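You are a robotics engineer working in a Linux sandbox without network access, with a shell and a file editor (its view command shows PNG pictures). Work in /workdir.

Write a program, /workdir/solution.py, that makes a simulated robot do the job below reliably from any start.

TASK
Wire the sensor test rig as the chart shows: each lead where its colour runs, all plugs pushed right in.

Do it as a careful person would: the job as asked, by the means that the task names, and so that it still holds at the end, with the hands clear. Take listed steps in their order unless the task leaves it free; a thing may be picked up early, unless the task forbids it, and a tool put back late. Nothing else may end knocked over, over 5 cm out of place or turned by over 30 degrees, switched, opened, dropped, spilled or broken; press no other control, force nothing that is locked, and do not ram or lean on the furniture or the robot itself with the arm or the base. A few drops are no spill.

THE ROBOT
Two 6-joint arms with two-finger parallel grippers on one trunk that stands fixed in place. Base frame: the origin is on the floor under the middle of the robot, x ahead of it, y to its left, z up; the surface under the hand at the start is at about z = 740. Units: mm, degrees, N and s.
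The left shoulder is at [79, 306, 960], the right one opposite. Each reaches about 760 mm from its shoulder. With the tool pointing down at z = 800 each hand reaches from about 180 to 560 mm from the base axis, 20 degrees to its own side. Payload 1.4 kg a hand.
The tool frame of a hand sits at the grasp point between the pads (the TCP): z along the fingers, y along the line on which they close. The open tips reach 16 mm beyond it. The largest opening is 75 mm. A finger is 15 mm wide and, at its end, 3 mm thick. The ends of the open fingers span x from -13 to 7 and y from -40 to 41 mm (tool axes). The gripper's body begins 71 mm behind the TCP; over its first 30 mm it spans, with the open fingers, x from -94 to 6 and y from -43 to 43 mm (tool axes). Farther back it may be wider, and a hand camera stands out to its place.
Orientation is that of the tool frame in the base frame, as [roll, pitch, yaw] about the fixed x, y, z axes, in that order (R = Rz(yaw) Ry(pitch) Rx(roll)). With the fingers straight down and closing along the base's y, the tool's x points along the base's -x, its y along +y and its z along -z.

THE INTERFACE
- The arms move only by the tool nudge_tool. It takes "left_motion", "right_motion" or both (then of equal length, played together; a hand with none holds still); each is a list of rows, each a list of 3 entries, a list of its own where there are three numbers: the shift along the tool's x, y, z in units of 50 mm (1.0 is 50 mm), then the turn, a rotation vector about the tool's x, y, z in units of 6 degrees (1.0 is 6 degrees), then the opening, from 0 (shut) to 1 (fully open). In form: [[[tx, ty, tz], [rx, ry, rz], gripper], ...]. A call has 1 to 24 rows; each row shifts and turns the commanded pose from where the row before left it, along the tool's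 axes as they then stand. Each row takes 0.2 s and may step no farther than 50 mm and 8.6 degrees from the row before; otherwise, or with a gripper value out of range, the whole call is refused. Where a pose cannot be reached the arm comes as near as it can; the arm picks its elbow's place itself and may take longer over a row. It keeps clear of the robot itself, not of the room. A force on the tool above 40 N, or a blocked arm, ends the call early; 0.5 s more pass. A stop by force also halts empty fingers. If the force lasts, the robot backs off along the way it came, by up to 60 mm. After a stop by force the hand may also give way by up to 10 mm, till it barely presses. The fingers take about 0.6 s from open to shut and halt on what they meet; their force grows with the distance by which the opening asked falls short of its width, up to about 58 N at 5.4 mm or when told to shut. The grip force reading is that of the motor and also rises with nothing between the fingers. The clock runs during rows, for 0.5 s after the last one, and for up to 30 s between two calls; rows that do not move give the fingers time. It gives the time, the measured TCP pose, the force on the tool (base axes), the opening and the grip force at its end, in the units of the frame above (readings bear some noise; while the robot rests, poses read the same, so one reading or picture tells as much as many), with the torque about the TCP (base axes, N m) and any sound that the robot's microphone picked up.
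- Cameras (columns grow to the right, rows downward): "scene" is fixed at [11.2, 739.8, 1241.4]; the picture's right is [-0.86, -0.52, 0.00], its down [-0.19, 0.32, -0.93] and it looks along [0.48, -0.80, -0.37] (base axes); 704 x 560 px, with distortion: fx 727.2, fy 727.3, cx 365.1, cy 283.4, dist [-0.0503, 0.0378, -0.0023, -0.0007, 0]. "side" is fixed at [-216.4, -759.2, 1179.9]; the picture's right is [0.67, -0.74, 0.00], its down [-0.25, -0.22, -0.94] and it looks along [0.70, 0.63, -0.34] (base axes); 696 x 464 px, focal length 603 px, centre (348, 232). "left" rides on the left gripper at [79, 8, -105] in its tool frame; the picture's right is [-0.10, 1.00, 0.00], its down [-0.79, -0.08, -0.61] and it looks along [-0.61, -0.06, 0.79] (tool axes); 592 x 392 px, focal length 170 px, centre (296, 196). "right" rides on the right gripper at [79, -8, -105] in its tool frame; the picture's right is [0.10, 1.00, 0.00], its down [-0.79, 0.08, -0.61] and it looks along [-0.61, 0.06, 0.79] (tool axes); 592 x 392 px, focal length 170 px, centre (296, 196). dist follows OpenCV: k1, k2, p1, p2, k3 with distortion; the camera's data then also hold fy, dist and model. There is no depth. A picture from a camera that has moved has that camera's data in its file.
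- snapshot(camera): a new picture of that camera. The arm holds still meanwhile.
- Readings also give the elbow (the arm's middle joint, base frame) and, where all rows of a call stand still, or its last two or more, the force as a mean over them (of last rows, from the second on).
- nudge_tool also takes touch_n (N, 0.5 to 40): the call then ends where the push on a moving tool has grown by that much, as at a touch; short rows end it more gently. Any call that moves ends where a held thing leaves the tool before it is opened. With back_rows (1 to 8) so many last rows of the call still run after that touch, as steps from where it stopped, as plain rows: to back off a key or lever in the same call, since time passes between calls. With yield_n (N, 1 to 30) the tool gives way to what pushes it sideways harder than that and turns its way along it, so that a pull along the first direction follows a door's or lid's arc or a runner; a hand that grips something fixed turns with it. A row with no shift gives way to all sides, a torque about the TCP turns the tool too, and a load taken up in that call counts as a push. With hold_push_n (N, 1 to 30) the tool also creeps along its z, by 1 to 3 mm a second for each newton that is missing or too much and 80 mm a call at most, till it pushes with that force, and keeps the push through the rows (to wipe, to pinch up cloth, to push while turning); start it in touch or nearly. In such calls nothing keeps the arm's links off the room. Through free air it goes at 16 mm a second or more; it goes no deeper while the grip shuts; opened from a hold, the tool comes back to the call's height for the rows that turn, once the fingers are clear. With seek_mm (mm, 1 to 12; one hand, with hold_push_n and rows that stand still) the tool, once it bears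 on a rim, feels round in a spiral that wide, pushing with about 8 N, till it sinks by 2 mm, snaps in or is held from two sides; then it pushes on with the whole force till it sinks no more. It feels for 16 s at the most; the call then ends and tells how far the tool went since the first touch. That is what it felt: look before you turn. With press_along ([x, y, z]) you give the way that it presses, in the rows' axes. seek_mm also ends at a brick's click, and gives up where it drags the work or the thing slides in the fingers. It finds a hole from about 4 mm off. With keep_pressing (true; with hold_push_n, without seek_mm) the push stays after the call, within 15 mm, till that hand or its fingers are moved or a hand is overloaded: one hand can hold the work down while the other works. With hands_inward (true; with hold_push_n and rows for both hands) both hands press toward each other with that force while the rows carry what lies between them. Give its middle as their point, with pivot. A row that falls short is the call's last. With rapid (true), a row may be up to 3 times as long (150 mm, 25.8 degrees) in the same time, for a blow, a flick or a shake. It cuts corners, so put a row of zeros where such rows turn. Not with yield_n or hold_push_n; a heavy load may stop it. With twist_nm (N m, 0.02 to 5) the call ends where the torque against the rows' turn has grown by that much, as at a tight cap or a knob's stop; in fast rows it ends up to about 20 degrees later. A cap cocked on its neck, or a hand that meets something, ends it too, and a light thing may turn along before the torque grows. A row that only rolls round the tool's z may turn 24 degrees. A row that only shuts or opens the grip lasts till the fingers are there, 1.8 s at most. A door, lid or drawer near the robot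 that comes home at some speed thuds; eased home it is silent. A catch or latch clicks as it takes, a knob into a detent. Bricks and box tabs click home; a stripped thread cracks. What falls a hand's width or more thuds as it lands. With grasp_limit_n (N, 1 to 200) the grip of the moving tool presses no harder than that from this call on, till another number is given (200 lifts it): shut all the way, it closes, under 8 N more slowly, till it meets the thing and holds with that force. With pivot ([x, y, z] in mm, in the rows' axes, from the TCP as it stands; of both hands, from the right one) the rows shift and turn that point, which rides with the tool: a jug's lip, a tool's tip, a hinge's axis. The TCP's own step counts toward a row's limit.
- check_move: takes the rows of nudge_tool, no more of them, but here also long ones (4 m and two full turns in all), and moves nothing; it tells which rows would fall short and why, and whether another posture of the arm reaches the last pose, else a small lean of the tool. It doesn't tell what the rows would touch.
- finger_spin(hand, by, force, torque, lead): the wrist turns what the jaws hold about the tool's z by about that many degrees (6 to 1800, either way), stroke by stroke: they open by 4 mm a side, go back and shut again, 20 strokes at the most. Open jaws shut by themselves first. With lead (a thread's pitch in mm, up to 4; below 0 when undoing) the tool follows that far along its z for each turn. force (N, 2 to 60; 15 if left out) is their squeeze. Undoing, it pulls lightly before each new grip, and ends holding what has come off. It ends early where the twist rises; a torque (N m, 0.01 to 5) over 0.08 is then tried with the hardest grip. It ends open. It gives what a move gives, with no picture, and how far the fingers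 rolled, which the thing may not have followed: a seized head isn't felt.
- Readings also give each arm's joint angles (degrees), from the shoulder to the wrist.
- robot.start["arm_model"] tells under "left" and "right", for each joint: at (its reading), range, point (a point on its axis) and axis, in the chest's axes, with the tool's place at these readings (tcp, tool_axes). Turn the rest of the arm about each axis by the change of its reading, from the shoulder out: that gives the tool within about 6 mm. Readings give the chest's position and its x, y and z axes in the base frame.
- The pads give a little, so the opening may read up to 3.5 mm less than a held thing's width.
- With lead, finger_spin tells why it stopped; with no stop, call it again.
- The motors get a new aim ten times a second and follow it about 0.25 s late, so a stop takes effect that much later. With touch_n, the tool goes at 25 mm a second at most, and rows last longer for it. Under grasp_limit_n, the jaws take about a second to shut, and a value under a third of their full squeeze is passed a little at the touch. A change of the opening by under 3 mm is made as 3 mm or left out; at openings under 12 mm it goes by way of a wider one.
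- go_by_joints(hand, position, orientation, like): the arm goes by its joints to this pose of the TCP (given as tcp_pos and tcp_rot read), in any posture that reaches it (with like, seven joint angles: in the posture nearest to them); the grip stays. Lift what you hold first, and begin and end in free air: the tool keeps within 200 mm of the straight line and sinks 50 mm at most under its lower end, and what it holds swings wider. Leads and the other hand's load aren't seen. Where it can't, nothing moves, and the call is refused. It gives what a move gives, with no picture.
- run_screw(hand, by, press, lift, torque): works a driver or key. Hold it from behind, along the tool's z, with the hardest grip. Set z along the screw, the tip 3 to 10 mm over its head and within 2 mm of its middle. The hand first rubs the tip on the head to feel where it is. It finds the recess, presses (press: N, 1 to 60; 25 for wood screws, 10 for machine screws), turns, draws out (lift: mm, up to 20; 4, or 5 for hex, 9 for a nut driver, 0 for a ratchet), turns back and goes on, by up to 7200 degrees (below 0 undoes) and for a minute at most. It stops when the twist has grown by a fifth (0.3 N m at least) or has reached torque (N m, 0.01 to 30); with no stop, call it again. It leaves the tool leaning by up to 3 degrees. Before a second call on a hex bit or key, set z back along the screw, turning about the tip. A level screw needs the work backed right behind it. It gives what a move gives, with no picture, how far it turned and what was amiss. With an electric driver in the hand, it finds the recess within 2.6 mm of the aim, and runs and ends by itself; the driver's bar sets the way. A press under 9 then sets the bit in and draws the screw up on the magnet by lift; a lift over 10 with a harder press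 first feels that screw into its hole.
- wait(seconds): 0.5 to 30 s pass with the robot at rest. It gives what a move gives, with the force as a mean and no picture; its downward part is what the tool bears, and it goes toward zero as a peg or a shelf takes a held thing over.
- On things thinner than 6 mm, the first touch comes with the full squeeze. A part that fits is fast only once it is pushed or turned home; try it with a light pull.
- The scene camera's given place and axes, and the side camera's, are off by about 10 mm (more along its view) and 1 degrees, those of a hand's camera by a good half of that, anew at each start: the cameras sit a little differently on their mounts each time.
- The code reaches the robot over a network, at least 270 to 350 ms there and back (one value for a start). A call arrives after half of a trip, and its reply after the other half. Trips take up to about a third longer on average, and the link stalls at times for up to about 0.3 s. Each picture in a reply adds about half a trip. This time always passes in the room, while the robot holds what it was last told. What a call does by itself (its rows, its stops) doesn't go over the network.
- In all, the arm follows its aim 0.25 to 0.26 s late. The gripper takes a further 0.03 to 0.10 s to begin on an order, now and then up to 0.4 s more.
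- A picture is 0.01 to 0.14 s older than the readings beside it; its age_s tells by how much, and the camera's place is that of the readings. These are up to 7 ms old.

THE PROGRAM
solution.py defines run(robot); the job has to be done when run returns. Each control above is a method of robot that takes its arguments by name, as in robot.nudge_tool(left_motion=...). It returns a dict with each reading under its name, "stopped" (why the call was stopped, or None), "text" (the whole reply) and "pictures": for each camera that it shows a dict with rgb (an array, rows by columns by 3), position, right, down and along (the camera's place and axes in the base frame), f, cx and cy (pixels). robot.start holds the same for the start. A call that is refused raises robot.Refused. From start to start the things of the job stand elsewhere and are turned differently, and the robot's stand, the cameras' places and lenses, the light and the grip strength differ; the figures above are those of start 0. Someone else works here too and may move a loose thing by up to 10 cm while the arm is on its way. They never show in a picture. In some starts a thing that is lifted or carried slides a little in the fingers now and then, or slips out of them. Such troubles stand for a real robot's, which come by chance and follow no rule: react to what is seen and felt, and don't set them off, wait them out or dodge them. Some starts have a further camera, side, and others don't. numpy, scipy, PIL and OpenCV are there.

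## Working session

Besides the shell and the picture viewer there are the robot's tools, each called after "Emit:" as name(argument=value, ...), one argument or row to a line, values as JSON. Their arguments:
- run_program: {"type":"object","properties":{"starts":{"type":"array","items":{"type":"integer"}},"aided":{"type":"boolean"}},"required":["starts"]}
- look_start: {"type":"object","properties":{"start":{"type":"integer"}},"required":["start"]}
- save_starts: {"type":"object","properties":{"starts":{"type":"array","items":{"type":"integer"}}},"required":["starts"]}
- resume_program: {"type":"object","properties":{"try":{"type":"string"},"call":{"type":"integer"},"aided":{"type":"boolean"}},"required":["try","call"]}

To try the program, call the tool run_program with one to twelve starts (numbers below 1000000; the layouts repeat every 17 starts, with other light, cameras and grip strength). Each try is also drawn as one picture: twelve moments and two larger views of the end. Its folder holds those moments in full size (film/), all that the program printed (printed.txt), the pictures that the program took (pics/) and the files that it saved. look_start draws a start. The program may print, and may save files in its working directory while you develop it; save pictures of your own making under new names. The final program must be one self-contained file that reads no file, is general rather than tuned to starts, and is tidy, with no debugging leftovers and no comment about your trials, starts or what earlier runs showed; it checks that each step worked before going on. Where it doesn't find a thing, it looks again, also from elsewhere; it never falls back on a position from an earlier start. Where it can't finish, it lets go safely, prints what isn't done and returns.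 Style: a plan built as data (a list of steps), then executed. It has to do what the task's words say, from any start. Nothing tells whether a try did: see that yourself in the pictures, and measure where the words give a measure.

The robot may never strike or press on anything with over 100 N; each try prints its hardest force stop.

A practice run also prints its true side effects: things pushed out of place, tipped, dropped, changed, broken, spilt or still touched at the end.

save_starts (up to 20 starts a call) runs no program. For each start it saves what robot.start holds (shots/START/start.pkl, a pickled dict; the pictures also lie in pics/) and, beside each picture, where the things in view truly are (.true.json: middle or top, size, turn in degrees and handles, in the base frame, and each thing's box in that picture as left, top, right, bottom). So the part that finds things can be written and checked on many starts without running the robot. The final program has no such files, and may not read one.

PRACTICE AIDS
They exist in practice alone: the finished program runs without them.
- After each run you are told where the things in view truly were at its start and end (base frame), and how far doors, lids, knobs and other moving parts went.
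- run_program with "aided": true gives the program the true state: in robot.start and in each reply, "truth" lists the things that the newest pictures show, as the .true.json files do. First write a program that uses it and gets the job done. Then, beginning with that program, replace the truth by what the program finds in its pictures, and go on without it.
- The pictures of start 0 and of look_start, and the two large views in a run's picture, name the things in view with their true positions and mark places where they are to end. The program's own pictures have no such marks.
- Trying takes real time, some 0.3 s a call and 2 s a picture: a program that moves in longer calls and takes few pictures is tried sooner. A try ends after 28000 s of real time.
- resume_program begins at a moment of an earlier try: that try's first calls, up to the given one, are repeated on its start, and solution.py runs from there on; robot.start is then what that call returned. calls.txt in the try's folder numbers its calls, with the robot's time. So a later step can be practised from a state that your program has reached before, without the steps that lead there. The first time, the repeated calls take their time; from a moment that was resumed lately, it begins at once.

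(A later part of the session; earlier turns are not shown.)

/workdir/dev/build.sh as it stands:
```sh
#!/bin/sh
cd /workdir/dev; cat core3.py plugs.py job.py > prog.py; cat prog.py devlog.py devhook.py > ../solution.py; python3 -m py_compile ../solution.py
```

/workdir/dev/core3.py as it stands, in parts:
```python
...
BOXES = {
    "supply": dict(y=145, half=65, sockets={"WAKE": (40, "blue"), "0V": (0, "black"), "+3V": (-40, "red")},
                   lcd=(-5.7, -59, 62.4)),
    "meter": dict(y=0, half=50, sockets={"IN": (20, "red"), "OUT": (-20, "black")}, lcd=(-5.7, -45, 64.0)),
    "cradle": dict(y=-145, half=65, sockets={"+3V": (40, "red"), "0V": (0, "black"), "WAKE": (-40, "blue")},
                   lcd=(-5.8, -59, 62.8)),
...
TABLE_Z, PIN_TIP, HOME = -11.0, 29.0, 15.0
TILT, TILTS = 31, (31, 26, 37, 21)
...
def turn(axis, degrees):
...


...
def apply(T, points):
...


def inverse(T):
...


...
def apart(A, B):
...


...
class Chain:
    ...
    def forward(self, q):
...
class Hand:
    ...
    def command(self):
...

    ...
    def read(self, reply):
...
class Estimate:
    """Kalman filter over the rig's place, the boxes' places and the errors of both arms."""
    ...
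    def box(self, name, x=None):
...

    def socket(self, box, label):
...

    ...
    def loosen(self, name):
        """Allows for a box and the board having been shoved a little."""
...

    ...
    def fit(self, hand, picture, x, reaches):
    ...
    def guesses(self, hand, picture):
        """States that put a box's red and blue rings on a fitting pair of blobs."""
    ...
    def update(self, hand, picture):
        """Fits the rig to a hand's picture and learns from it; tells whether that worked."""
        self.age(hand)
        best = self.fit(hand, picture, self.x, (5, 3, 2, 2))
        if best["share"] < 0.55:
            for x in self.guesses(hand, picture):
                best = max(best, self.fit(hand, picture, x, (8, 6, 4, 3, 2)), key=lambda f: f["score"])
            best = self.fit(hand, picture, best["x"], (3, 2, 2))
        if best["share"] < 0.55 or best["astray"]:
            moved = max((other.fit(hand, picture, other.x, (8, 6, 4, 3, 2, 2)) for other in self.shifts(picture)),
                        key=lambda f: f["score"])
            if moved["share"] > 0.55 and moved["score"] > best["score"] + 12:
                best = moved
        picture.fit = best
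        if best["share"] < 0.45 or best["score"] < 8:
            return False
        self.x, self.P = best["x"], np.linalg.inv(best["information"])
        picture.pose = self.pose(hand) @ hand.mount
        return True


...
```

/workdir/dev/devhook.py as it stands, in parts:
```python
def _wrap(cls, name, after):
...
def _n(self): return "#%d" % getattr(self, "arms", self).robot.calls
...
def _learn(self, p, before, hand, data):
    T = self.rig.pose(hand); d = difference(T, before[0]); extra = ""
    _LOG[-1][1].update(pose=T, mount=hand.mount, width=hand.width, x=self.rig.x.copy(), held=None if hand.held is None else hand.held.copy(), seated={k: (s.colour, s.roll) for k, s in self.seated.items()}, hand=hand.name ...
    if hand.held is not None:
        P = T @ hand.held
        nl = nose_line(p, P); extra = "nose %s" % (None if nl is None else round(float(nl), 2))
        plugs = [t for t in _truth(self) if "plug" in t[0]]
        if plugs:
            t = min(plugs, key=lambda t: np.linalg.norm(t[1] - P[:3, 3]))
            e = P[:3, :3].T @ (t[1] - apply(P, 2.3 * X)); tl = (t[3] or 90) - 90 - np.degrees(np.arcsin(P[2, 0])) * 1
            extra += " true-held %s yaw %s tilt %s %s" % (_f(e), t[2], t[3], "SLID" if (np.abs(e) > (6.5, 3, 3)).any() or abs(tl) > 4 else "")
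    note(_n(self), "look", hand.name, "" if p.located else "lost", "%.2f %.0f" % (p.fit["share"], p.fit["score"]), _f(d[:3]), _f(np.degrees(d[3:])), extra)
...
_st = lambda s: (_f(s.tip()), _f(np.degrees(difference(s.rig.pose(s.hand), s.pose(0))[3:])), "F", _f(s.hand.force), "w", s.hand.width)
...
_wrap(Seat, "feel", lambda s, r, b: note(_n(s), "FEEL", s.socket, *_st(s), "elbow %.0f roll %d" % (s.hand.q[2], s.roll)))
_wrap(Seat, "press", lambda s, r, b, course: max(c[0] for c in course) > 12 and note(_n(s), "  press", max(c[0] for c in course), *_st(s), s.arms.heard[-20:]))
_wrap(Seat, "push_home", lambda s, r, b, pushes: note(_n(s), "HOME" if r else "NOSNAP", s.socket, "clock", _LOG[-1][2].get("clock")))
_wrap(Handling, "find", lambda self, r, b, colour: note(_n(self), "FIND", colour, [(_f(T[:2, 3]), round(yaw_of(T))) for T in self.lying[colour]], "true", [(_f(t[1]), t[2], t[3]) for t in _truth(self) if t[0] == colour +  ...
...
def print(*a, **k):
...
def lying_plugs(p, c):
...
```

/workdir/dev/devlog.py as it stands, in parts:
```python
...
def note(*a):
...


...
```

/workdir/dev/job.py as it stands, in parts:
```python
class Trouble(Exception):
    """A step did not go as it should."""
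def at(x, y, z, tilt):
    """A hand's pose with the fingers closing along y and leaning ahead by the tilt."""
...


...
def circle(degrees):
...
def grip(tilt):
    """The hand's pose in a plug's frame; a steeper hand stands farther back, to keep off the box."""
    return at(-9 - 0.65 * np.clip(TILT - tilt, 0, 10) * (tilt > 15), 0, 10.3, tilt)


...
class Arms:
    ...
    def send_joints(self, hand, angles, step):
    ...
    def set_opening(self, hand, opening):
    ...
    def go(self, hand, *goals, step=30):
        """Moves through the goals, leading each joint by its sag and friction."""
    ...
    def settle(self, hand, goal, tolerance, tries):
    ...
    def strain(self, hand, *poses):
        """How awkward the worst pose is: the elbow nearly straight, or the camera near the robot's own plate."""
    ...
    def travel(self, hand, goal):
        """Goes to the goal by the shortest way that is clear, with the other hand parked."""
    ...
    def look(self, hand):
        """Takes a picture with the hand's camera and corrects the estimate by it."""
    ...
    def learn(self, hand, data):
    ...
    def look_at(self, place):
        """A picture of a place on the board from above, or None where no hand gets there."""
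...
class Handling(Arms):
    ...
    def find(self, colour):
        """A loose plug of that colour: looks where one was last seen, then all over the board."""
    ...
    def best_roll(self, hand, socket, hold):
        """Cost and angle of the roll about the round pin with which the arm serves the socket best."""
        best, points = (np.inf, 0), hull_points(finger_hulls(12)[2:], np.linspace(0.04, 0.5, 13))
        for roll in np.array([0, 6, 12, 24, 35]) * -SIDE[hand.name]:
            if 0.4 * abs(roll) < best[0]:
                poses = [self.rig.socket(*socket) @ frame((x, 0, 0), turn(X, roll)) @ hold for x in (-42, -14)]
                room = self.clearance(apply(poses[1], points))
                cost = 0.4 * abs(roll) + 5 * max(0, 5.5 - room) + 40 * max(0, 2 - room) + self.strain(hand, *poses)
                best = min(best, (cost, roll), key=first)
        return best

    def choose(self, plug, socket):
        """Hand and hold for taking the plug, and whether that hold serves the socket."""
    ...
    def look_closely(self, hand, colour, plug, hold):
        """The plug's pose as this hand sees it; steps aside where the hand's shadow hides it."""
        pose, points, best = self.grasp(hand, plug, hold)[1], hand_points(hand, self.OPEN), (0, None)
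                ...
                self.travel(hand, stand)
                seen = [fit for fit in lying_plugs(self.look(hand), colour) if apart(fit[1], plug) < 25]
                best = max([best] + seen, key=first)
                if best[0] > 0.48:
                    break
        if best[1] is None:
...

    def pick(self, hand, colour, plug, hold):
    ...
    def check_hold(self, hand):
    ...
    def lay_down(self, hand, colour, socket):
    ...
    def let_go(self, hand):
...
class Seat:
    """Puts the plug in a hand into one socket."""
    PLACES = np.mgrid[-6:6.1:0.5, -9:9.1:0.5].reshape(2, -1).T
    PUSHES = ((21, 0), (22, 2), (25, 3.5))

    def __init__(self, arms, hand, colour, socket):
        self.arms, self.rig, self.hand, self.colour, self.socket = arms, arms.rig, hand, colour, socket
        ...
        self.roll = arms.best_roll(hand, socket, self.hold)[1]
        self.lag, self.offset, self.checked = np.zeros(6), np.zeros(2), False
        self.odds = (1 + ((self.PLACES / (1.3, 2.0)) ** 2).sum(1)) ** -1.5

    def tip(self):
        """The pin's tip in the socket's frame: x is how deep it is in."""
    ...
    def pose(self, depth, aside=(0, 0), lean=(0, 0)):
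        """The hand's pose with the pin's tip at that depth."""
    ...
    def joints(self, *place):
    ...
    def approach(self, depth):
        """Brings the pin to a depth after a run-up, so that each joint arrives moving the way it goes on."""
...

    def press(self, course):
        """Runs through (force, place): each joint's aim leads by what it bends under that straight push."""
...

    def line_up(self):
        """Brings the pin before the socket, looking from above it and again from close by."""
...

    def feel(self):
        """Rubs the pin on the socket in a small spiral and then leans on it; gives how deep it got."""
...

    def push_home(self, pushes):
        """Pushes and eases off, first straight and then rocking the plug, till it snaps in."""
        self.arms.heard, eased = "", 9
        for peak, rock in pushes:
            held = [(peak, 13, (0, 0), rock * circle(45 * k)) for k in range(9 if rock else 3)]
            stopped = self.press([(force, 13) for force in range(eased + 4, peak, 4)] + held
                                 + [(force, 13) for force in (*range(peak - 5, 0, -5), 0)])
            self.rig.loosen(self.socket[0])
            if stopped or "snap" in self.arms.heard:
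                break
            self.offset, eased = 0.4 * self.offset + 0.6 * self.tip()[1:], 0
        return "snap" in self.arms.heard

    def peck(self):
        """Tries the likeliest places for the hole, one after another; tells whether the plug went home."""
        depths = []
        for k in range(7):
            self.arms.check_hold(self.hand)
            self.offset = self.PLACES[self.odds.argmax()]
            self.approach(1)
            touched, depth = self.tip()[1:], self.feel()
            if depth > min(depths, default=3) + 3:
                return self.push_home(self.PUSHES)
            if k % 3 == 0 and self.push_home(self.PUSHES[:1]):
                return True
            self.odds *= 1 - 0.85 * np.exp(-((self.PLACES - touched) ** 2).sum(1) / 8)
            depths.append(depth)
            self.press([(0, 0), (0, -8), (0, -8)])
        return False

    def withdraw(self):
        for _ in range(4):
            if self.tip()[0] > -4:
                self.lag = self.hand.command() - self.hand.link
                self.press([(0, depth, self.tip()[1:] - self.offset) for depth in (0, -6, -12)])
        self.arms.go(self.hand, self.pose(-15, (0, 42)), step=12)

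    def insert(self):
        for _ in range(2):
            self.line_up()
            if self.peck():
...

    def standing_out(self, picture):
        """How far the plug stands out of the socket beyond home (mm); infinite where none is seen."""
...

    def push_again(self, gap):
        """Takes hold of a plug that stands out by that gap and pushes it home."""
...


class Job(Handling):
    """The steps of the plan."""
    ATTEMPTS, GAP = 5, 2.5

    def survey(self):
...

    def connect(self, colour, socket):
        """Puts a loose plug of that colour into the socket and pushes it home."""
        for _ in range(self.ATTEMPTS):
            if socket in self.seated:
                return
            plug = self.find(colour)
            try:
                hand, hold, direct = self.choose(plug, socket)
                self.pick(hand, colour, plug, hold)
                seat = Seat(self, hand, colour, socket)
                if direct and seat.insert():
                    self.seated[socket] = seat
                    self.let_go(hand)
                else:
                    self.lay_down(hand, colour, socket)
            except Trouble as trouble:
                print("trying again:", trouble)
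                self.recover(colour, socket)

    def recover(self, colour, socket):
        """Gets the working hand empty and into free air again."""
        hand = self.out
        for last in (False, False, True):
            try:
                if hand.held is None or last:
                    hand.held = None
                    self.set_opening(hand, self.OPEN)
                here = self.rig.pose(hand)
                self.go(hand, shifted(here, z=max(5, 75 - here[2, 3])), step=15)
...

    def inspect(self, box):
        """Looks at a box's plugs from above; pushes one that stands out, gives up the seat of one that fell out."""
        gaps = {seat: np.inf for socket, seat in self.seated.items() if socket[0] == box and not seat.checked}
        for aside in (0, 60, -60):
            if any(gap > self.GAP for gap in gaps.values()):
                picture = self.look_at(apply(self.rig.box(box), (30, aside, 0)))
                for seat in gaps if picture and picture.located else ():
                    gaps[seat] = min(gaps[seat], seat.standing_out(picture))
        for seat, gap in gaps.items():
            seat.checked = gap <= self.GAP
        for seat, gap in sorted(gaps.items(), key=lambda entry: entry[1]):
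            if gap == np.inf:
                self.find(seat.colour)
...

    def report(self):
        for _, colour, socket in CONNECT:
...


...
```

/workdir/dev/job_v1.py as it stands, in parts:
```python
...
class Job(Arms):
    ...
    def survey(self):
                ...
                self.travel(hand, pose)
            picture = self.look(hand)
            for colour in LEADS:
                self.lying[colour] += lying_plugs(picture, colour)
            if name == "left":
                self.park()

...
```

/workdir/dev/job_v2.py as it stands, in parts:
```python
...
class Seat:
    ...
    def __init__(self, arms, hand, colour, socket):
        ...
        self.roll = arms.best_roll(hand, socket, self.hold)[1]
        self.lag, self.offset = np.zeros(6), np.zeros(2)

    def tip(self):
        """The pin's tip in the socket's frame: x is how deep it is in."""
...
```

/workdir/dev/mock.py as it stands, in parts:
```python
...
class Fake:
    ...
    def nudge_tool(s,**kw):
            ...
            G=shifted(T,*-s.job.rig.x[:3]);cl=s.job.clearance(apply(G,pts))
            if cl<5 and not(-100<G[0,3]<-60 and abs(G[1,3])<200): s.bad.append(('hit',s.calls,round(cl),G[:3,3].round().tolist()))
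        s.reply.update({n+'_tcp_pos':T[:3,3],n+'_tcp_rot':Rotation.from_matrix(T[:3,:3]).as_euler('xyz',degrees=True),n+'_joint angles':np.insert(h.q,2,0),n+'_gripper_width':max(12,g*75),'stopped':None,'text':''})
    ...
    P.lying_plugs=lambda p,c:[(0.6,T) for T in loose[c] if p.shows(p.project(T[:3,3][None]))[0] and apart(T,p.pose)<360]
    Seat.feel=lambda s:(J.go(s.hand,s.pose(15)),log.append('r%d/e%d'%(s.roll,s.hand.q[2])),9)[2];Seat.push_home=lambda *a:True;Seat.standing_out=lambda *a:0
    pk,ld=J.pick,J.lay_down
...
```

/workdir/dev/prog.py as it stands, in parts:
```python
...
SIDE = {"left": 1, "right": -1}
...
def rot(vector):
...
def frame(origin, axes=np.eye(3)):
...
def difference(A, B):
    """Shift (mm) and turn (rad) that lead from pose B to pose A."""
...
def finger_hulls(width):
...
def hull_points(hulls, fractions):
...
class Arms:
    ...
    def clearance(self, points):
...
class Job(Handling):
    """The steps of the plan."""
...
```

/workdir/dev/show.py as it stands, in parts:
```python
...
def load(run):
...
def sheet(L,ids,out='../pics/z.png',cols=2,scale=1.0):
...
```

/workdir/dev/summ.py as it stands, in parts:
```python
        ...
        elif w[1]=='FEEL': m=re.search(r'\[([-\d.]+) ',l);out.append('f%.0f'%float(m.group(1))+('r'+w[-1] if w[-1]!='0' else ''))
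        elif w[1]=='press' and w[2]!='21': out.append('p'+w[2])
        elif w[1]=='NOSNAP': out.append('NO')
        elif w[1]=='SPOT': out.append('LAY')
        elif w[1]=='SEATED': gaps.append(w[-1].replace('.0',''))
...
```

```bash
cd /workdir/dev; cat > tab.py <<'E'
import sys,glob,re
rows=[]
for d in sorted(sum([glob.glob('../runs/%s_*'%a) for a in sys.argv[1:]],[])):
    cur=None
    for l in open(d+'/notes.txt'):
        w=l.split()
        if len(w)<2: continue
        if w[1]=='CHOOSE': hand,tilt=w[2][0],int(w[4])
        elif w[1]=='picked': px,_,pz=map(float,re.findall(r'[-\d.]+',l.split('picked')[1]))
        elif w[1]=='FEEL':
            v=[float(x) for x in re.findall(r'-?\d+\.\d',l.split(')')[1])];cur=(d.split('start')[1],w[0],hand,tilt,int(w[-1]),int(w[-3]),w[2][2:5]+w[3][1:-2],px,pz,v)
        elif w[1]=='press' and cur:
            v2=[float(x) for x in re.findall(r'-?\d+\.\d',l)]
            if cur[9][0]>6: rows.append(cur+(v2[0],'snap' in l))
            cur=None
for r in sorted(rows,key=lambda r:(r[3],r[7]+r[9][0])):
    if r[3]<=26 or not r[-1]: print('%3s %4s %s t%d r%3d e%3d %-8s px %.1f pz %.1f feel %.1f hand %.1f pitch %.1f F %.0f -> %.1f %s'%(*r[:9],r[9][0],r[7]+r[9][0],r[9][4],r[9][6],r[10],'' if r[11] else 'NO'))
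print(len(rows))
E
python3 tab.py 010 011; python3 - <<'E'
from show import *
for run,ids in (('011_start24',range(163,171)),('011_start30',range(164,170))):
    L=load(run)
    for i in ids: print(run[-2:],i,L[i][2].get('heard'),[round(v) for v in L[i][2].get('left_contact_force' if '24' in run else 'right_contact_force',[])],end=' | ')
    print()
E
```

```text
 30 #142 r t21 r  0 e146 cra+3V   px -16.2 pz 10.7 feel 6.5 hand -9.7 pitch -0.0 F -14 -> 4.0 NO
 30 #163 r t21 r  0 e144 cra+3V   px -16.2 pz 10.7 feel 8.5 hand -7.7 pitch -0.1 F -16 -> 0.2 NO
 22 #181 l t21 r  0 e105 metIN    px -15.6 pz 10.7 feel 8.5 hand -7.1 pitch -0.5 F -8 -> 11.0 
 30 #341 l t21 r  0 e102 sup+3V   px -16.9 pz 9.7 feel 10.2 hand -6.7 pitch -0.3 F -10 -> 12.8 
 22  #30 l t21 r  0 e132 sup0V    px -16.5 pz 11.1 feel 9.9 hand -6.6 pitch -0.4 F -10 -> 13.5 
 26 #138 r t21 r  0 e 84 supWAKE  px -16.6 pz 10.2 feel 10.3 hand -6.3 pitch -0.7 F -10 -> 12.6 
 22 #161 l t21 r  0 e124 sup+3V   px -16.2 pz 9.9 feel 9.9 hand -6.3 pitch -0.5 F -12 -> 12.2 
 24  #95 r t21 r  0 e135 metOUT   px -16.0 pz 10.2 feel 9.9 hand -6.1 pitch -0.5 F -11 -> 14.1 
 22  #51 l t21 r -6 e 57 cra0V    px -15.6 pz 9.5 feel 10.1 hand -5.5 pitch -0.5 F -12 -> 11.9 
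 26  #75 r t21 r  0 e141 cra+3V   px -15.1 pz 12.0 feel 9.6 hand -5.5 pitch -0.6 F -11 -> 13.3 
 26  #96 r t21 r  0 e131 metOUT   px -15.6 pz 9.9 feel 10.1 hand -5.5 pitch -0.6 F -12 -> 13.5 
  5  #30 l t21 r  0 e132 sup0V    px -14.5 pz 11.7 feel 9.1 hand -5.4 pitch -0.7 F -12 -> 13.0 
 26  #30 l t21 r  0 e114 sup0V    px -15.4 pz 12.0 feel 10.0 hand -5.4 pitch -0.3 F -10 -> 14.1 
 22  #95 r t21 r  0 e115 metOUT   px -15.4 pz 9.4 feel 10.4 hand -5.0 pitch -0.6 F -12 -> 14.2 
 26 #117 r t21 r  0 e145 craWAKE  px -15.2 pz 10.1 feel 10.3 hand -4.9 pitch -0.6 F -13 -> 13.3 
 26 #182 l t21 r  0 e 80 metIN    px -15.4 pz 10.4 feel 10.7 hand -4.7 pitch -0.6 F -11 -> 13.2 
 26 #161 l t21 r  0 e104 sup+3V   px -14.4 pz 10.5 feel 9.9 hand -4.5 pitch -0.3 F -11 -> 12.7 
  5 #141 r t21 r 12 e 73 supWAKE  px -14.5 pz 9.8 feel 10.4 hand -4.1 pitch -0.5 F -12 -> 11.1 NO
 30 #361 l t21 r  0 e 76 metIN    px -14.6 pz 10.7 feel 11.1 hand -3.5 pitch -0.5 F -11 -> 13.6 
 30  #31 l t21 r  0 e113 sup0V    px -14.3 pz 12.1 feel 10.9 hand -3.4 pitch -0.3 F -9 -> 14.0 
 24  #30 l t21 r  0 e102 sup0V    px -15.7 pz 12.1 feel 12.3 hand -3.4 pitch -0.6 F -9 -> 14.8 
 30 #318 r t21 r  0 e 91 supWAKE  px -14.9 pz 10.2 feel 11.8 hand -3.1 pitch -0.5 F -10 -> 13.6 
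 24 #162 l t21 r  0 e 91 sup+3V   px -13.8 pz 11.0 feel 10.8 hand -3.0 pitch -0.5 F -10 -> 10.8 NO
  5  #52 l t21 r-12 e 69 cra0V    px -14.1 pz 8.9 feel 11.4 hand -2.7 pitch -0.3 F -12 -> 10.8 NO
 30  #80 r t21 r  0 e145 cra+3V   px -14.3 pz 11.9 feel 11.7 hand -2.6 pitch -1.0 F -11 -> 11.6 NO
 24 #241 l t21 r  0 e 91 sup+3V   px -14.7 pz 10.2 feel 12.1 hand -2.6 pitch -0.9 F -10 -> 8.4 NO
 30  #59 r t21 r  0 e146 cra0V    px -13.9 pz 13.0 feel 11.6 hand -2.3 pitch -1.1 F -18 -> 9.5 
 26  #54 r t21 r  0 e143 cra0V    px -14.6 pz 13.0 feel 12.8 hand -1.8 pitch -1.2 F -12 -> 15.0 
 24 #225 l t21 r  0 e 93 sup+3V   px -14.7 pz 10.2 feel 13.9 hand -0.8 pitch -2.2 F -18 -> 12.2 NO
 30  #93 r t21 r  0 e145 cra+3V   px -14.3 pz 11.9 feel 14.8 hand 0.5 pitch -1.3 F -9 -> 14.2 NO
  5 #214 l t21 r  0 e104 metIN    px -15.5 pz 9.6 feel 18.8 hand 3.3 pitch -1.9 F -6 -> 14.1 NO
  5 #166 l t21 r  0 e123 sup+3V   px -14.5 pz 9.6 feel 19.8 hand 5.3 pitch -2.5 F -7 -> 15.3 NO
  5 #244 l t21 r  0 e105 metIN    px -15.5 pz 9.6 feel 22.6 hand 7.1 pitch -2.4 F -5 -> 23.8 NO
  5 #190 l t21 r  0 e121 sup+3V   px -14.5 pz 9.6 feel 28.7 hand 14.2 pitch -0.6 F -5 -> 32.2 
  5  #78 r t26 r  0 e133 cra+3V   px -10.6 pz 13.2 feel 6.4 hand -4.2 pitch 0.1 F -11 -> 10.4 
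 24  #53 r t26 r  0 e147 cra0V    px -13.3 pz 12.4 feel 9.5 hand -3.8 pitch -0.7 F -8 -> 14.0 
 22 #116 r t26 r  0 e143 craWAKE  px -13.4 pz 9.0 feel 10.2 hand -3.2 pitch -0.7 F -11 -> 14.2 
  5  #98 r t26 r  0 e118 metOUT   px -12.2 pz 11.3 feel 10.0 hand -2.2 pitch -0.5 F -12 -> 13.6 
  5 #119 r t26 r  0 e143 craWAKE  px -11.6 pz 9.0 feel 9.6 hand -2.0 pitch -0.8 F -12 -> 13.2 
 22  #74 r t26 r  0 e133 cra+3V   px -10.5 pz 13.2 feel 8.5 hand -2.0 pitch -0.2 F -13 -> 12.0 
 24 #139 r t26 r  0 e100 supWAKE  px -11.2 pz 9.6 feel 9.9 hand -1.3 pitch -0.5 F -10 -> 13.3 
 24 #117 r t26 r  0 e145 craWAKE  px -11.5 pz 9.8 feel 11.5 hand 0.0 pitch -0.9 F -12 -> 14.4 
 24  #74 r t26 r  0 e145 cra+3V   px -9.2 pz 12.7 feel 9.3 hand 0.1 pitch -0.5 F -12 -> 12.1 
 22 #138 r t26 r  6 e 66 supWAKE  px -10.1 pz 11.2 feel 12.1 hand 2.0 pitch -0.3 F -12 -> 12.8 
 24 #282 r t26 r  0 e117 sup+3V   px -12.1 pz 10.9 feel 18.2 hand 6.1 pitch -1.9 F -7 -> 13.6 NO
 24 #297 r t26 r  0 e118 sup+3V   px -12.1 pz 10.9 feel 18.4 hand 6.3 pitch -2.2 F -8 -> 13.7 NO
  3 #183 l t31 r  0 e129 supWAKE  px -10.5 pz 9.8 feel 10.2 hand -0.3 pitch -0.5 F -8 -> 13.7 NO
  3 #144 r t31 r 35 e 67 supWAKE  px -9.2 pz 10.1 feel 9.1 hand -0.1 pitch -0.3 F -14 -> 8.9 NO
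 17 #173 l t31 r  0 e 91 sup+3V   px -9.3 pz 10.6 feel 11.1 hand 1.8 pitch -0.3 F -11 -> 10.6 NO
  3 #150 r t31 r 35 e 66 supWAKE  px -9.2 pz 10.1 feel 13.5 hand 4.3 pitch -1.3 F -12 -> 12.1 NO
120
24 163 None [-4, 5, 1] | 24 164 None [-2, -1, 2] | 24 165 None [-1, -4, 1] | 24 166 None [6, -7, 0] | 24 167 None [8, -3, -5] | 24 168 None [12, -6, -7] | 24 169 None [14, -9, -9] | 24 170 None [5, 2, -16] | 
30 164 None [-2, 0, 0] | 30 165 None [6, 0, -2] | 30 166 None [8, 0, -6] | 30 167 None [10, -1, -10] | 30 168 None [2, -1, -11] | 30 169 None [3, 0, -14] | 
```

```bash
cd /workdir/dev; cat > c8.py <<'E'
from show import *
import glob
np.set_printoptions(suppress=True,precision=1,linewidth=200)
def rd(r,n): return frame(r[n+'_tcp_pos'],Rotation.from_euler('xyz',r[n+'_tcp_rot'],degrees=True).as_matrix())
out=[]
for d in sorted(glob.glob('../runs/01[01]_*')):
    run=d.split('/')[-1];L=load(run)
    ids={int(l.split()[0][1:]) for l in open(d+'/notes.txt') if ' press ' in l}
    for n in SIDE:
        aim=rd(L[0][2],n);prev=L[0][2];clean=True
        for i,(name,kw,r) in enumerate(L):
            rows=kw.get(n+'_motion')
            if not rows: continue
            m0=rd(prev,n);lags=[]
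            for sh,sp,g in rows:
                aim=aim@frame(np.array(sh)*50,rot(np.radians(np.array(sp)*6)));e=difference(aim,m0);lags.append((np.linalg.norm(e[:3]),np.degrees(np.linalg.norm(e[3:]))))
            if i in ids and clean:
                lags=np.array(lags);e=difference(rd(r,n),m0)
                dt=r['clock']-prev['clock'] if L[i-1][0]=='nudge_tool' else 0
                out.append((lags[:,0].max(),'%s #%d rows %d peak %.0f mm %.1f deg end %.0f mm %.1f deg moved %s dt %.1f %s %s'%(run[9:],i,len(rows),*lags.max(0),*lags[-1],e[:3],dt,r.get('heard') or '-',(r['stopped'] or '')[11:50])))
            if r['stopped']: aim=rd(r,n);clean=False
            prev=r
out.sort()
for k,(p,s) in enumerate(out):
    if 'snap' not in s or k>len(out)-8 or k%25==0 or 'row' in s.split('dt')[1]: print(s)
E
python3 c8.py
```

```text
24 #140 rows 14 peak 140 mm 29.1 deg end 4 mm 1.0 deg moved [ 3.2 -0.4 -0.1] dt 3.6 snap 
24 #298 rows 14 peak 140 mm 28.5 deg end 7 mm 3.3 deg moved [-4.9 -2.3  0. ] dt 3.6 - 
24 #283 rows 14 peak 141 mm 28.9 deg end 6 mm 3.0 deg moved [-4.8 -2.6 -2.6] dt 3.7 - 
17 #174 rows 14 peak 145 mm 28.8 deg end 4 mm 1.1 deg moved [-1.  -3.8 -1. ] dt 3.8 - 
24 #163 rows 14 peak 146 mm 29.3 deg end 3 mm 1.4 deg moved [-0.3 -2.7 -0.3] dt 3.6 - 
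5 #167 rows 14 peak 147 mm 30.1 deg end 8 mm 3.3 deg moved [-4.6 -0.9 -1.4] dt 3.6 - 
22 #139 rows 10 peak 148 mm 27.9 deg end 6 mm 0.9 deg moved [ 0.7  0.8 -0.8] dt 2.8 snap 
5 #142 rows 13 peak 152 mm 28.4 deg end 5 mm 1.2 deg moved [-0.1  1.4  0.1] dt 3.5 - 
24 #299 rows 22 peak 153 mm 34.6 deg end 4 mm 0.7 deg moved [2.4 0.7 0. ] dt 5.3 - 
24 #164 rows 22 peak 155 mm 33.8 deg end 3 mm 0.5 deg moved [ 0.3 -0.3 -0.3] dt 5.3 - 
24 #284 rows 22 peak 155 mm 34.9 deg end 4 mm 0.5 deg moved [2.8 1.3 1.4] dt 5.3 - 
5 #53 rows 14 peak 157 mm 28.9 deg end 6 mm 1.3 deg moved [-0.9 -1.5 -0.3] dt 3.7 - 
33 #136 rows 14 peak 170 mm 31.7 deg end 10 mm 0.3 deg moved [-3.   2.1 -1. ] dt 3.9 - 
24 #300 rows 24 peak 173 mm 40.9 deg end 6 mm 0.3 deg moved [-0.1  1.7 -0.1] dt 5.6 - 
24 #285 rows 24 peak 173 mm 40.9 deg end 6 mm 0.2 deg moved [-0.7  0.7 -1.5] dt 5.6 - 
8 #140 rows 14 peak 174 mm 31.6 deg end 5 mm 1.0 deg moved [ 0.8  2.5 -1. ] dt 3.7 snap 
24 #165 rows 24 peak 176 mm 39.3 deg end 3 mm 0.7 deg moved [0.  0.8 1. ] dt 2.6 - row 9 (left hand): the force on the too
3 #145 rows 14 peak 178 mm 30.6 deg end 7 mm 0.9 deg moved [-3.   2.6 -0.5] dt 3.7 - 
5 #143 rows 17 peak 180 mm 34.3 deg end 5 mm 1.2 deg moved [0.1 0.  0. ] dt 4.2 - 
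5 #168 rows 19 peak 181 mm 38.9 deg end 5 mm 1.1 deg moved [ 1.1  0.  -0.1] dt 4.7 - 
5 #54 rows 19 peak 187 mm 35.0 deg end 6 mm 0.8 deg moved [ 0.3 -0.5 -0.2] dt 4.7 - 
3 #184 rows 17 peak 189 mm 35.7 deg end 6 mm 1.3 deg moved [ 3.2  0.1 -1.4] dt 4.3 - 
1 #58 rows 15 peak 190 mm 35.6 deg end 7 mm 1.0 deg moved [ 3.2 -0.2 -1.4] dt 3.8 snap 
17 #62 rows 14 peak 197 mm 37.7 deg end 14 mm 1.2 deg moved [-1.5  0.2 -4.8] dt 3.7 - 
1 #78 rows 17 peak 198 mm 37.5 deg end 6 mm 0.9 deg moved [ 3.1  0.5 -0.6] dt 4.2 snap 
30 #56 rows 17 peak 207 mm 40.4 deg end 13 mm 1.0 deg moved [-13.3   0.3   0.4] dt 2.6 - row 9 (right hand): the arm was blocked
5 #144 rows 20 peak 208 mm 40.1 deg end 5 mm 1.2 deg moved [18.4  5.1 -0.6] dt 5.0 snap 
5 #169 rows 21 peak 209 mm 45.3 deg end 6 mm 1.2 deg moved [-7.6  8.1  1. ] dt 3.1 - row 11 (left hand): the arm was blocked
3 #146 rows 19 peak 213 mm 37.0 deg end 9 mm 1.0 deg moved [-1.  -1.9  1.7] dt 2.6 - row 9 (right hand): the force on the to
5 #55 rows 21 peak 216 mm 40.5 deg end 6 mm 1.0 deg moved [ 4.1 -1.5  0.6] dt 5.0 snap 
3 #185 rows 24 peak 222 mm 43.8 deg end 24 mm 4.3 deg moved [-1.6  0.1  0.6] dt 3.7 - row 15 (left hand): the arm was blocked
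```

```bash
cd /workdir/dev; cp prog.py prog_011.py; python3 trk.py 011_start17; grep -E "^ *#(3[6-9]|4[0-9]|5[0-9]|6[0-2]|99|101|121|123) (look|SEEK|FIND|picked|FEEL)" ../runs/011_start17/notes.txt | cut -c1-150; python3 - <<'E'
from show import *
np.set_printoptions(suppress=True,precision=1,linewidth=200)
L=load('011_start17')
for i,(n,kw,r) in enumerate(L):
    if 'x' in kw and (35<i<60 or i in(99,101,121,123,190,200)): print(i,kw['x'][:13])
sheet(L,[39,41,43,55])
E
```

```text
0 0.0 meter [ 460. -160.  793.  -90.] est 
0 0.0 cradle [ 460. -305.  800.  -90.] est 
0 0.0 board [ 365. -160.  768.  -90.] est 
0 0.0 supply [460. -15. 793. -90.] est 
#39 SEEK
#39 look right lost 0.13 6 [-0.1 0.3 0.0] [-0.0 -0.0 0.1] 
#41 SEEK
#41 look right lost 0.07 4 [-0.0 0.0 0.0] [-0.0 -0.0 0.0] 
#43 SEEK
#43 look right  0.77 33 [4.3 0.7 8.2] [0.2 -0.4 -0.0] 
#53 look right  0.56 23 [-0.2 -0.5 2.1] [0.1 0.4 0.1] nose -3.19 true-held [6.0 0.3 -2.2] yaw 90.0 tilt 89 
#53 picked [-8.6 0.0 10.5]
#55 look right  0.88 151 [-1.7 0.0 5.6] [0.1 -0.4 -0.1] nose None true-held [-1.4 2.8 -3.4] yaw 89.0 tilt 91 SLID
#58 look right  0.81 135 [-0.8 0.6 -0.6] [0.0 0.1 0.0] nose None true-held [-1.3 2.0 -3.6] yaw 90.0 tilt 90 SLID
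#61 FEEL ('cradle', '0V') [0.4 -0.2 -2.0] [-0.3 0.9 -0.5] F [-13.4 -0.9 2.3] w 11.8 elbow 147 roll 0
#99 look right  0.67 37 [0.1 0.4 0.3] [0.0 -0.1 0.0] nose -0.76 true-held [-7.7 0.3 0.2] yaw 90.0 tilt 89 SLID
#99 picked [-6.2 0.0 11.0]
#101 look right  0.82 110 [0.2 -0.7 0.2] [-0.2 -0.1 0.1] nose 5.75 true-held [-0.3 4.0 -0.4] yaw 90.0 tilt 91 SLID
#121 look right  0.77 32 [0.3 -0.1 0.5] [-0.0 -0.1 0.0] nose -0.76 true-held [-10.5 -0.5 0.2] yaw 90.0 tilt 89 SLID
#121 picked [-8.3 0.0 10.7]
#123 look right  0.87 109 [-0.3 -0.6 -0.1] [-0.1 -0.0 0.1] nose None true-held [-6.2 3.5 0.4] yaw 90.0 tilt 91 SLID
39 [ 444.3 -160.6  754.5    0.9    0.1    0.8    0.1   -0.4   -0.1   -0.1   -0.5    0.1    0. ]
41 [ 444.3 -160.6  754.5    0.9    0.1    0.8    0.1   -0.4   -0.1   -0.1   -0.5    0.1    0. ]
43 [ 448.7 -156.7  755.1    1.2    2.6    0.4   -0.6   -0.3    0.    -0.1   -0.5    0.2    0. ]
53 [ 450.  -156.4  755.7    1.3    2.3    0.2   -0.7   -0.3    0.    -0.1   -0.4    0.2    0. ]
55 [ 458.4 -151.2  753.3    1.9    1.1   -0.6   -0.5   -0.1   -0.1   -0.1   -0.3    0.1    0. ]
58 [ 458.6 -150.7  753.2    2.     1.1   -0.6   -0.3   -0.    -0.1   -0.1   -0.3   -0.1    0. ]
99 [ 461.4 -145.2  747.3    2.1    1.    -0.8   -0.2   -0.3   -0.5   -0.     0.7   -0.8   -0.1]
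101 [ 461.6 -145.   747.4    2.1    0.9   -0.9   -0.1   -0.3   -0.6   -0.     0.7   -0.7   -0.1]
121 [ 462.9 -144.4  746.9    2.2    0.8   -0.9   -0.1   -0.3   -0.7    0.     0.6   -0.7   -0. ]
123 [ 462.9 -144.4  746.9    2.2    0.9   -1.    -0.     0.8   -0.6    0.1    0.6   -0.7   -0. ]
200 [ 462.6 -143.7  747.3    2.9    1.    -0.2    0.1    0.9   -0.2   -0.1    0.6   -0.5   -0.3]
```

View /workdir/pics/z.png

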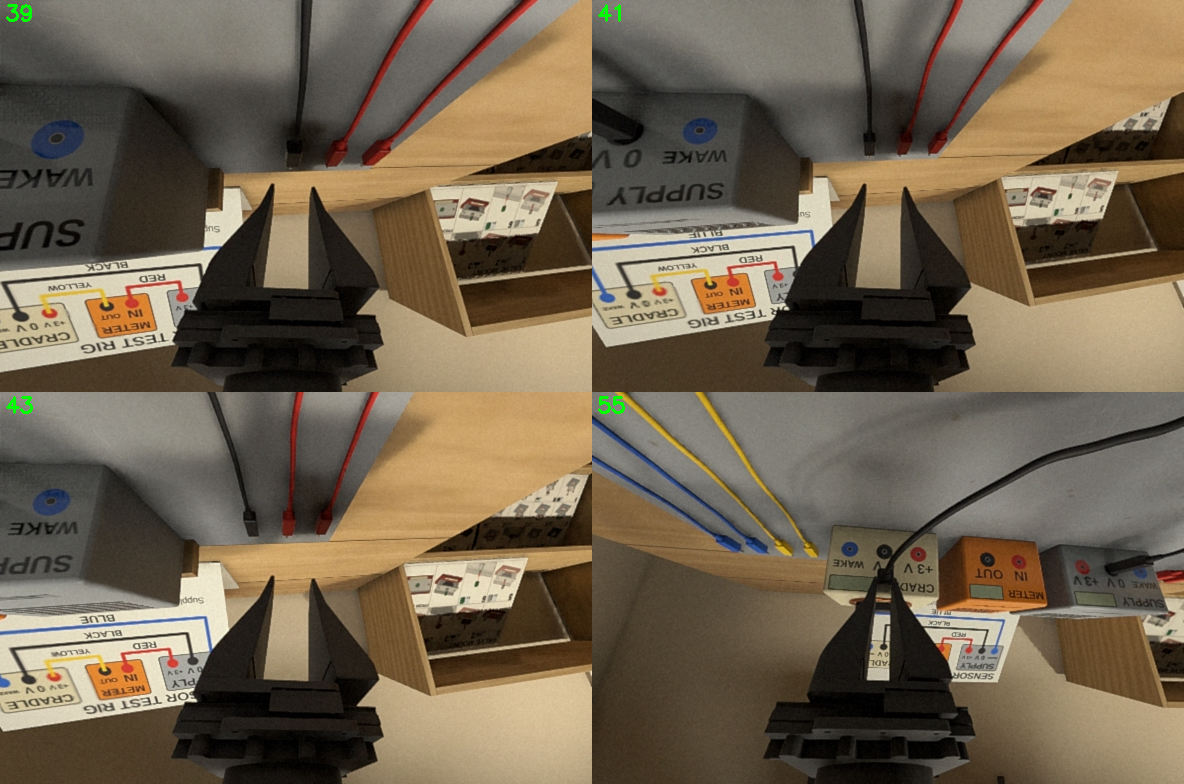

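```bash
cd /workdir/dev; python3 - <<'E'
s=open('core3.py').read()
s=s.replace('''            for x in self.guesses(hand, picture):
                best = max(best, self.fit(hand, picture, x, (8, 6, 4, 3, 2)), key=lambda f: f["score"])
            best = self.fit(hand, picture, best["x"], (3, 2, 2))
''','''            fits = [self.fit(hand, picture, self.x, (22, 16, 11, 8, 5, 3, 2)[k:]) for k in (0, 2)]
            fits += [self.fit(hand, picture, x, (8, 6, 4, 3, 2)) for x in self.guesses(hand, picture)]
            best = self.fit(hand, picture, max([best] + fits, key=lambda f: f["score"])["x"], (3, 2, 2))
''')
open('core3.py','w').write(s)
s=open('job.py').read()
s=s.replace("    return at(-9 - 0.65 * np.clip(TILT - tilt, 0, 10) * (tilt > 15), 0, 10.3, tilt)","    return at(np.interp(tilt, (15, 21, 26, 31, 37), (-9, -17, -13, -10.5, -9)), 0, 10.3, tilt)")
s=s.replace("5 * max(0, 5.5 - room) + 40 * max(0, 2 - room)","5 * max(0, 6 - room) + 40 * max(0, 3 - room)")
s=s.replace('''                seen = [fit for fit in lying_plugs(self.look(hand), colour) if apart(fit[1], plug) < 25]
                best = max([best] + seen, key=first)
''','''                picture = self.look(hand)
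                best = max([best] + [(quality if picture.located else quality / 2, seen)
                                     for quality, seen in lying_plugs(picture, colour) if apart(seen, plug) < 25],
                           key=first)
''')
s=s.replace('''    PUSHES = ((21, 0), (22, 2), (25, 3.5))
''','''    PUSHES = ((21, 0), (22, 2), (25, 3.5))
    LEAD = 192
''')
s=s.replace('''        self.lag, self.offset, self.checked = np.zeros(6), np.zeros(2), False
''','''        self.lag, self.offset = np.zeros(6), np.zeros(2)
        self.home, self.checked, self.retaken = False, False, 0
''')
old=s[s.index("    def press(self"):s.index("    def line_up")]
s=s.replace(old,'''    def bend(self):
        """How far each joint gives (degrees) for each newton of a straight push on the pin."""
        T, points, axes = self.hand.chain.forward(self.hand.q)
        plug = T @ self.hand.held
        return np.degrees(np.cross(axes, apply(plug, PIN_TIP * X) - points) @ plug[:3, 0] / 1000 / Hand.STIFFNESS)

    def press(self, course):
        """Runs through rows of force and place, with each joint's aim leading by what it gives."""
        bend = self.bend()
        return self.arms.send_joints(self.hand, [self.joints(*place) + self.lag + force * bend
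                                                 for force, *place in course], 45)

''')
old=s[s.index("    def push_home(self"):s.index("    def standing_out")]
s=s.replace(old,'''    def push_home(self, pushes):
        """Pushes and eases off, straight or rocking the plug, till it snaps in."""
        hand, depth, self.arms.heard = self.hand, self.tip()[0] + 3, ""
        for peak, rock in pushes:
            # The arm counts as blocked where its aim leads too far, so only the last push may ask for that.
            while (peak, rock) != self.PUSHES[-1] and \\
                    apart(hand.chain.forward(hand.q + peak * self.bend())[0], hand.read_pose) > self.LEAD:
                peak -= 0.5
            held = [(peak, depth, (0, 0), rock * circle(45 * k)) for k in range(9 if rock else 3)]
            stopped = self.press([(force, depth) for force in np.arange(9, peak - 1, 4)] + held
                                 + [(force, depth) for force in (*np.arange(peak - 5, 0, -5), 0)])
            self.rig.loosen(self.socket[0])
            self.home = "snap" in self.arms.heard
            if stopped or self.home:
                break
            self.offset = 0.4 * self.offset + 0.6 * self.tip()[1:]

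    def peck(self):
        """Tries the likeliest places for the hole, one after another; tells whether the pin is in it."""
        depths = []
        for k in range(7):
            self.arms.check_hold(self.hand)
            self.offset = self.PLACES[self.odds.argmax()]
            self.approach(1)
            touched, depth = self.tip()[1:], self.feel()
            inside = depth > min(depths, default=3.5) + 3
            if inside or k % 3 == 0:
                self.push_home(self.PUSHES[:1])
            if inside or self.home:
                return True
            self.odds *= 1 - 0.85 * np.exp(-((self.PLACES - touched) ** 2).sum(1) / 8)
            depths.append(depth)
            if self.hand.jolted:
                break
            self.press([(0, 0), (0, -8), (0, -8)])
        return False

    def insert(self):
        """Tells whether the pin is in the socket; if not, the hand ends above it with the plug."""
        for _ in range(2):
            self.line_up()
            if self.peck():
                return True
            self.arms.go(self.hand, self.pose(-12), step=8)
            if self.tip()[0] > 0:
                return True
            self.arms.go(self.hand, self.pose(-15, (0, 42)), step=12)
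        return False

''')
old=s[s.index("    def push_again"):s.index("class Job")]
s=s.replace(old,'''    def push_again(self):
        """Takes a plug that sticks in the socket afresh, with the hand leaning well back, and pushes it home."""
        arms, hand = self.arms, self.hand
        stuck = self.rig.socket(*self.socket) @ frame((8 - PIN_TIP, 0, 0), turn(X, self.roll))
        self.hold = min((grip(tilt) for tilt in (37, 31, 26)), key=lambda hold: arms.strain(hand, stuck @ hold))
        hand.opening, self.offset, self.retaken = 24, np.zeros(2), self.retaken + 1
        above = turn(X, self.roll)[1:, 2] * 30
        arms.travel(hand, self.pose(6, above))
        gap = self.standing_out(arms.look(hand))
        depth = HOME - (4 if gap == np.inf else np.clip(gap + 1, 0, 10))
        arms.settle(hand, self.pose(depth - 2, above / 2), 2.5, tries=2)
        arms.settle(hand, self.pose(depth), 1.5, tries=4)
        arms.set_opening(hand, 0)
        if not 9.5 < hand.width < 15:
            del arms.seated[self.socket]
            raise Trouble(f"the {self.colour} plug has dropped out of its socket")
        hand.held, self.lag = inverse(self.hold), hand.command() - hand.link
        self.push_home(self.PUSHES)
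        arms.let_go(hand)


''')
old=s[s.index("    def connect("):s.index("    def recover")]
s=s.replace(old,'''    def connect(self, colour, socket):
        """Puts a loose plug of that colour into the socket and pushes it home."""
        for _ in range(self.ATTEMPTS):
            seat = self.seated.get(socket)
            if seat and (seat.home or seat.retaken >= 2):
                return
            plug = None if seat else self.find(colour)
            try:
                if seat:
                    seat.push_again()
                else:
                    self.fetch(colour, plug, socket)
            except Trouble as trouble:
                print("trying again:", trouble)
                self.recover(colour, socket)

    def fetch(self, colour, plug, socket):
        """Takes a lying plug into the socket, or else to where it can be taken better."""
        hand, hold, direct = self.choose(plug, socket)
        self.pick(hand, colour, plug, hold)
        seat = Seat(self, hand, colour, socket)
        if direct and seat.insert():
            self.seated[socket] = seat
            self.let_go(hand)
        else:
            self.lay_down(hand, colour, socket)

''')
old=s[s.index("    def inspect("):s.index("    def report")]
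s=s.replace(old,'''    def inspect(self, box):
        """Looks at a box's plugs from above; one that isn't seen to be right in no longer counts as home."""
        seats = [seat for socket, seat in self.seated.items() if socket[0] == box]
        for aside in (0, 60, -60):
            if not all(seat.checked for seat in seats):
                picture = self.look_at(apply(self.rig.box(box), (30, aside, 0)))
                for seat in seats if picture and picture.located else ():
                    seat.checked |= seat.standing_out(picture) < (2.5 if seat.home else 0.5)
        for seat in seats:
            seat.home = seat.checked

''')
s=s.replace("    ATTEMPTS, GAP = 5, 2.5\n","    ATTEMPTS = 6\n")
open('job.py','w').write(s)
s=open('devhook.py').read()
s=s.replace('note(_n(s), "HOME" if r else "NOSNAP"','note(_n(s), "HOME" if s.home else "NOSNAP"')
s=s.replace('max(c[0] for c in course), *_st(s)','"%g" % max(c[0] for c in course), *_st(s)')
s=s.replace('''min(plugs, key=lambda t: np.linalg.norm(t[1] - P[:3, 3]))
''','''min(plugs, key=lambda t: np.linalg.norm(t[1] - P[:3, 3]))
        if plugs and np.linalg.norm(t[1] - P[:3, 3]) < 28:
''')
s+='''
_wrap(Seat, "push_again", lambda s, r, b: note(_n(s), "RETAKEN", s.home, "tilt %.0f" % np.degrees(np.arcsin(s.hold[0, 2]))))
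'''
open('devhook.py','w').write(s)
s=open('summ.py').read()
s=s.replace("w[1]=='press' and w[2]!='21'","w[1]=='press' and float(w[2])>21").replace("        elif w[1]=='SPOT'","        elif w[1]=='RETAKEN': out.append('RETAKEN')\n        elif w[1]=='SPOT'")
open('summ.py','w').write(s)
s=open('mock.py').read()
s=s.replace("Seat.push_home=lambda *a:True","Seat.push_home=lambda s,p:setattr(s,'home',True)")
open('mock.py','w').write(s)
E
sh build.sh; python3 mock.py 3 5 7 8 2>&1 | cut -c1-330
cat > t2.py <<'E'
from show import *
import time
np.set_printoptions(suppress=True,linewidth=200,precision=1)
class A(Arms):
    def __init__(s): s.rig=Estimate();s.seated={}
for run in sys.argv[1:]:
    L=load(run);a=A();H={n:Hand(n,L[0][2]) for n in SIDE};out=[]
    for i,(n,kw,r) in enumerate(L):
        if n=='nudge_tool':
            for h in H.values(): h.read(r)
            if r.get('heard'): [a.rig.loosen(b) for b in BOXES]
        if 'hand' not in kw: continue
        h=H[kw['hand']];h.mount=kw['mount'];h.held=kw['held'];a.seated=kw['seated']
        t=time.time();p=a.learn(h,r['pictures'][kw['hand']]);d=difference(a.rig.pose(h),kw['pose'])[:3]
        if not p.located or np.abs(d).max()>2.5 or time.time()-t>1: out.append('#%d %s %.2f %.0f %s'%(i,'' if p.located else 'lost',p.fit['share'],p.fit['score'],d))
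    print(run,'; '.join(out))
E
python3 t2.py 011_start17 011_start29 011_start20 010_start1
```

```text
3 blaL31/l-8/e105 r0/e123 blaL31/l0/e105 r-6/e67 yelR31/l8/e104 r0/e106 yelR31/l0/e105 r0/e87 bluR31/l0/e105 r0/e118 bluR37/l0/e112 r24/e52 redL31/l0/e103 r0/e119 redL31/l0/e100 r0/e105 | t 298 calls 134 cpu 4 []
5 blaL21/l-8/e123 r0/e129 blaL21/l0/e123 r-6/e57 yelR21/l8/e123 r0/e130 yelR21/l0/e123 r0/e114 bluR21/l0/e122 r0/e140 bluR21/l0/e119 r6/e59 redL21/l0/e123 r0/e122 redL21/l0/e122 r0/e104 | t 296 calls 134 cpu 6 [('hit', 61, 4, [-100.0, -19.0, 43.0]), ('hit', 109, 4, [-100.0, 104.0, 43.0]), ('hit', 124, 4, [-100.0, 18.0, 43.0])]
7 blaL21/l-8/e111 r0/e101 blaR21/l8/e50 r0/e144 yelR21/l8/e114 r0/e143 yelR21/l0/e113 r0/e137 bluR21/l0/e107 r0/e143 bluR21/l0/e100 r0/e98 redL21/l0/e116 r0/e90 redL21/l0/e120 r-6/e69 | t 298 calls 134 cpu 7 [('hit', 14, 4, [-100.0, 143.0, 44.0]), ('hit', 92, 4, [-100.0, 187.0, 43.0]), ('hit', 109, 4, [-101.0, 103.0, 43.0]), ('h
8 blaL31/l-8/e87 r0/e95 blaL37/l0/e96 r-24/e34 yelR31/l8/e89 r0/e110 yelR31/l0/e88 r0/e98 bluR31/l0/e85 r0/e115 bluR37/l0/e89 r12/e66 redL31/l0/e89 r0/e87 redL31/l0/e90 r-6/e71 | t 299 calls 134 cpu 5 []
011_start17 #39  0.61 27 [0.9 1.4 9.7]; #41  0.58 31 [0.9 1.4 9.8]; #43  0.77 34 [-3.9  0.3  1.7]; #53  0.61 25 [-2.6 -0.1  0.4]
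011_start29 #169  0.77 15 [ 1.9 -2.9  0.9]
011_start20 
010_start1 #49  0.54 23 [-0.4  0.3  0.4]; #151  0.51 15 [-0.1 -0.1  0.1]
```

```bash
cd /workdir/dev; sed -i 's/-100<G\[0,3\]<-60/-106<G[0,3]<-60/' mock.py; cat > c9.py <<'E'
from prog import *
import pickle
class R: start=pickle.load(open('../shots/2/start.pkl','rb'))
J=Job(R);J.rig.x[:]=0;J.rig.x[:3]=558,-72,751;h=J.hands['left'];so=('cradle','0V')
pts=hull_points(finger_hulls(12)[2:], np.linspace(0.04, 0.5, 13))
for tilt in (31,37,43):
  for roll in (-24,-30,-35,-42):
    poses=[J.rig.socket(*so)@frame((x,0,0),turn(X,roll))@grip(tilt) for x in (-42,-14)]
    q,m=J.rig.joints(h,poses[1],h.EASY)
    print(tilt,roll,'room %.1f'%J.clearance(apply(poses[1],pts)),'strain %.0f'%J.strain(h,*poses),q.round(),round(m,2))
print(h.chain.low,h.chain.high)
E
python3 c9.py
```

```text
31 -24 room 4.8 strain inf [ 50.  82.  21.  40. 100.  53.] 3.43
31 -30 room 3.6 strain 39 [49. 73. 41. 24. 96. 55.] 0.01
31 -35 room 0.0 strain 14 [48. 69. 52. 14. 93. 57.] 0.0
31 -42 room 0.0 strain 5 [47. 67. 62.  1. 89. 59.] 0.0
37 -24 room 9.6 strain 52 [ 51.  76.  35.  28. 105.  54.] 0.0
37 -30 room 9.3 strain 17 [ 50.  70.  50.  15. 102.  55.] 0.0
37 -35 room 1.5 strain 8 [49. 67. 58.  6. 99. 57.] 0.0
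37 -42 room 0.0 strain 1 [48. 65. 67. -5. 95. 60.] 0.0
43 -24 room 13.6 strain 27 [ 53.  72.  46.  18. 111.  54.] 0.01
43 -30 room 13.6 strain 9 [ 52.  68.  57.   7. 108.  56.] 0.0
43 -35 room 7.9 strain 3 [ 51.  66.  64.  -1. 105.  58.] 0.0
43 -42 room 0.0 strain 0 [ 50.  64.  71. -11. 102.  61.] 0.0
[-148.  -88.    2.  -88.    2. -118.] [173. 118. 175.  88. 178. 118.]
```

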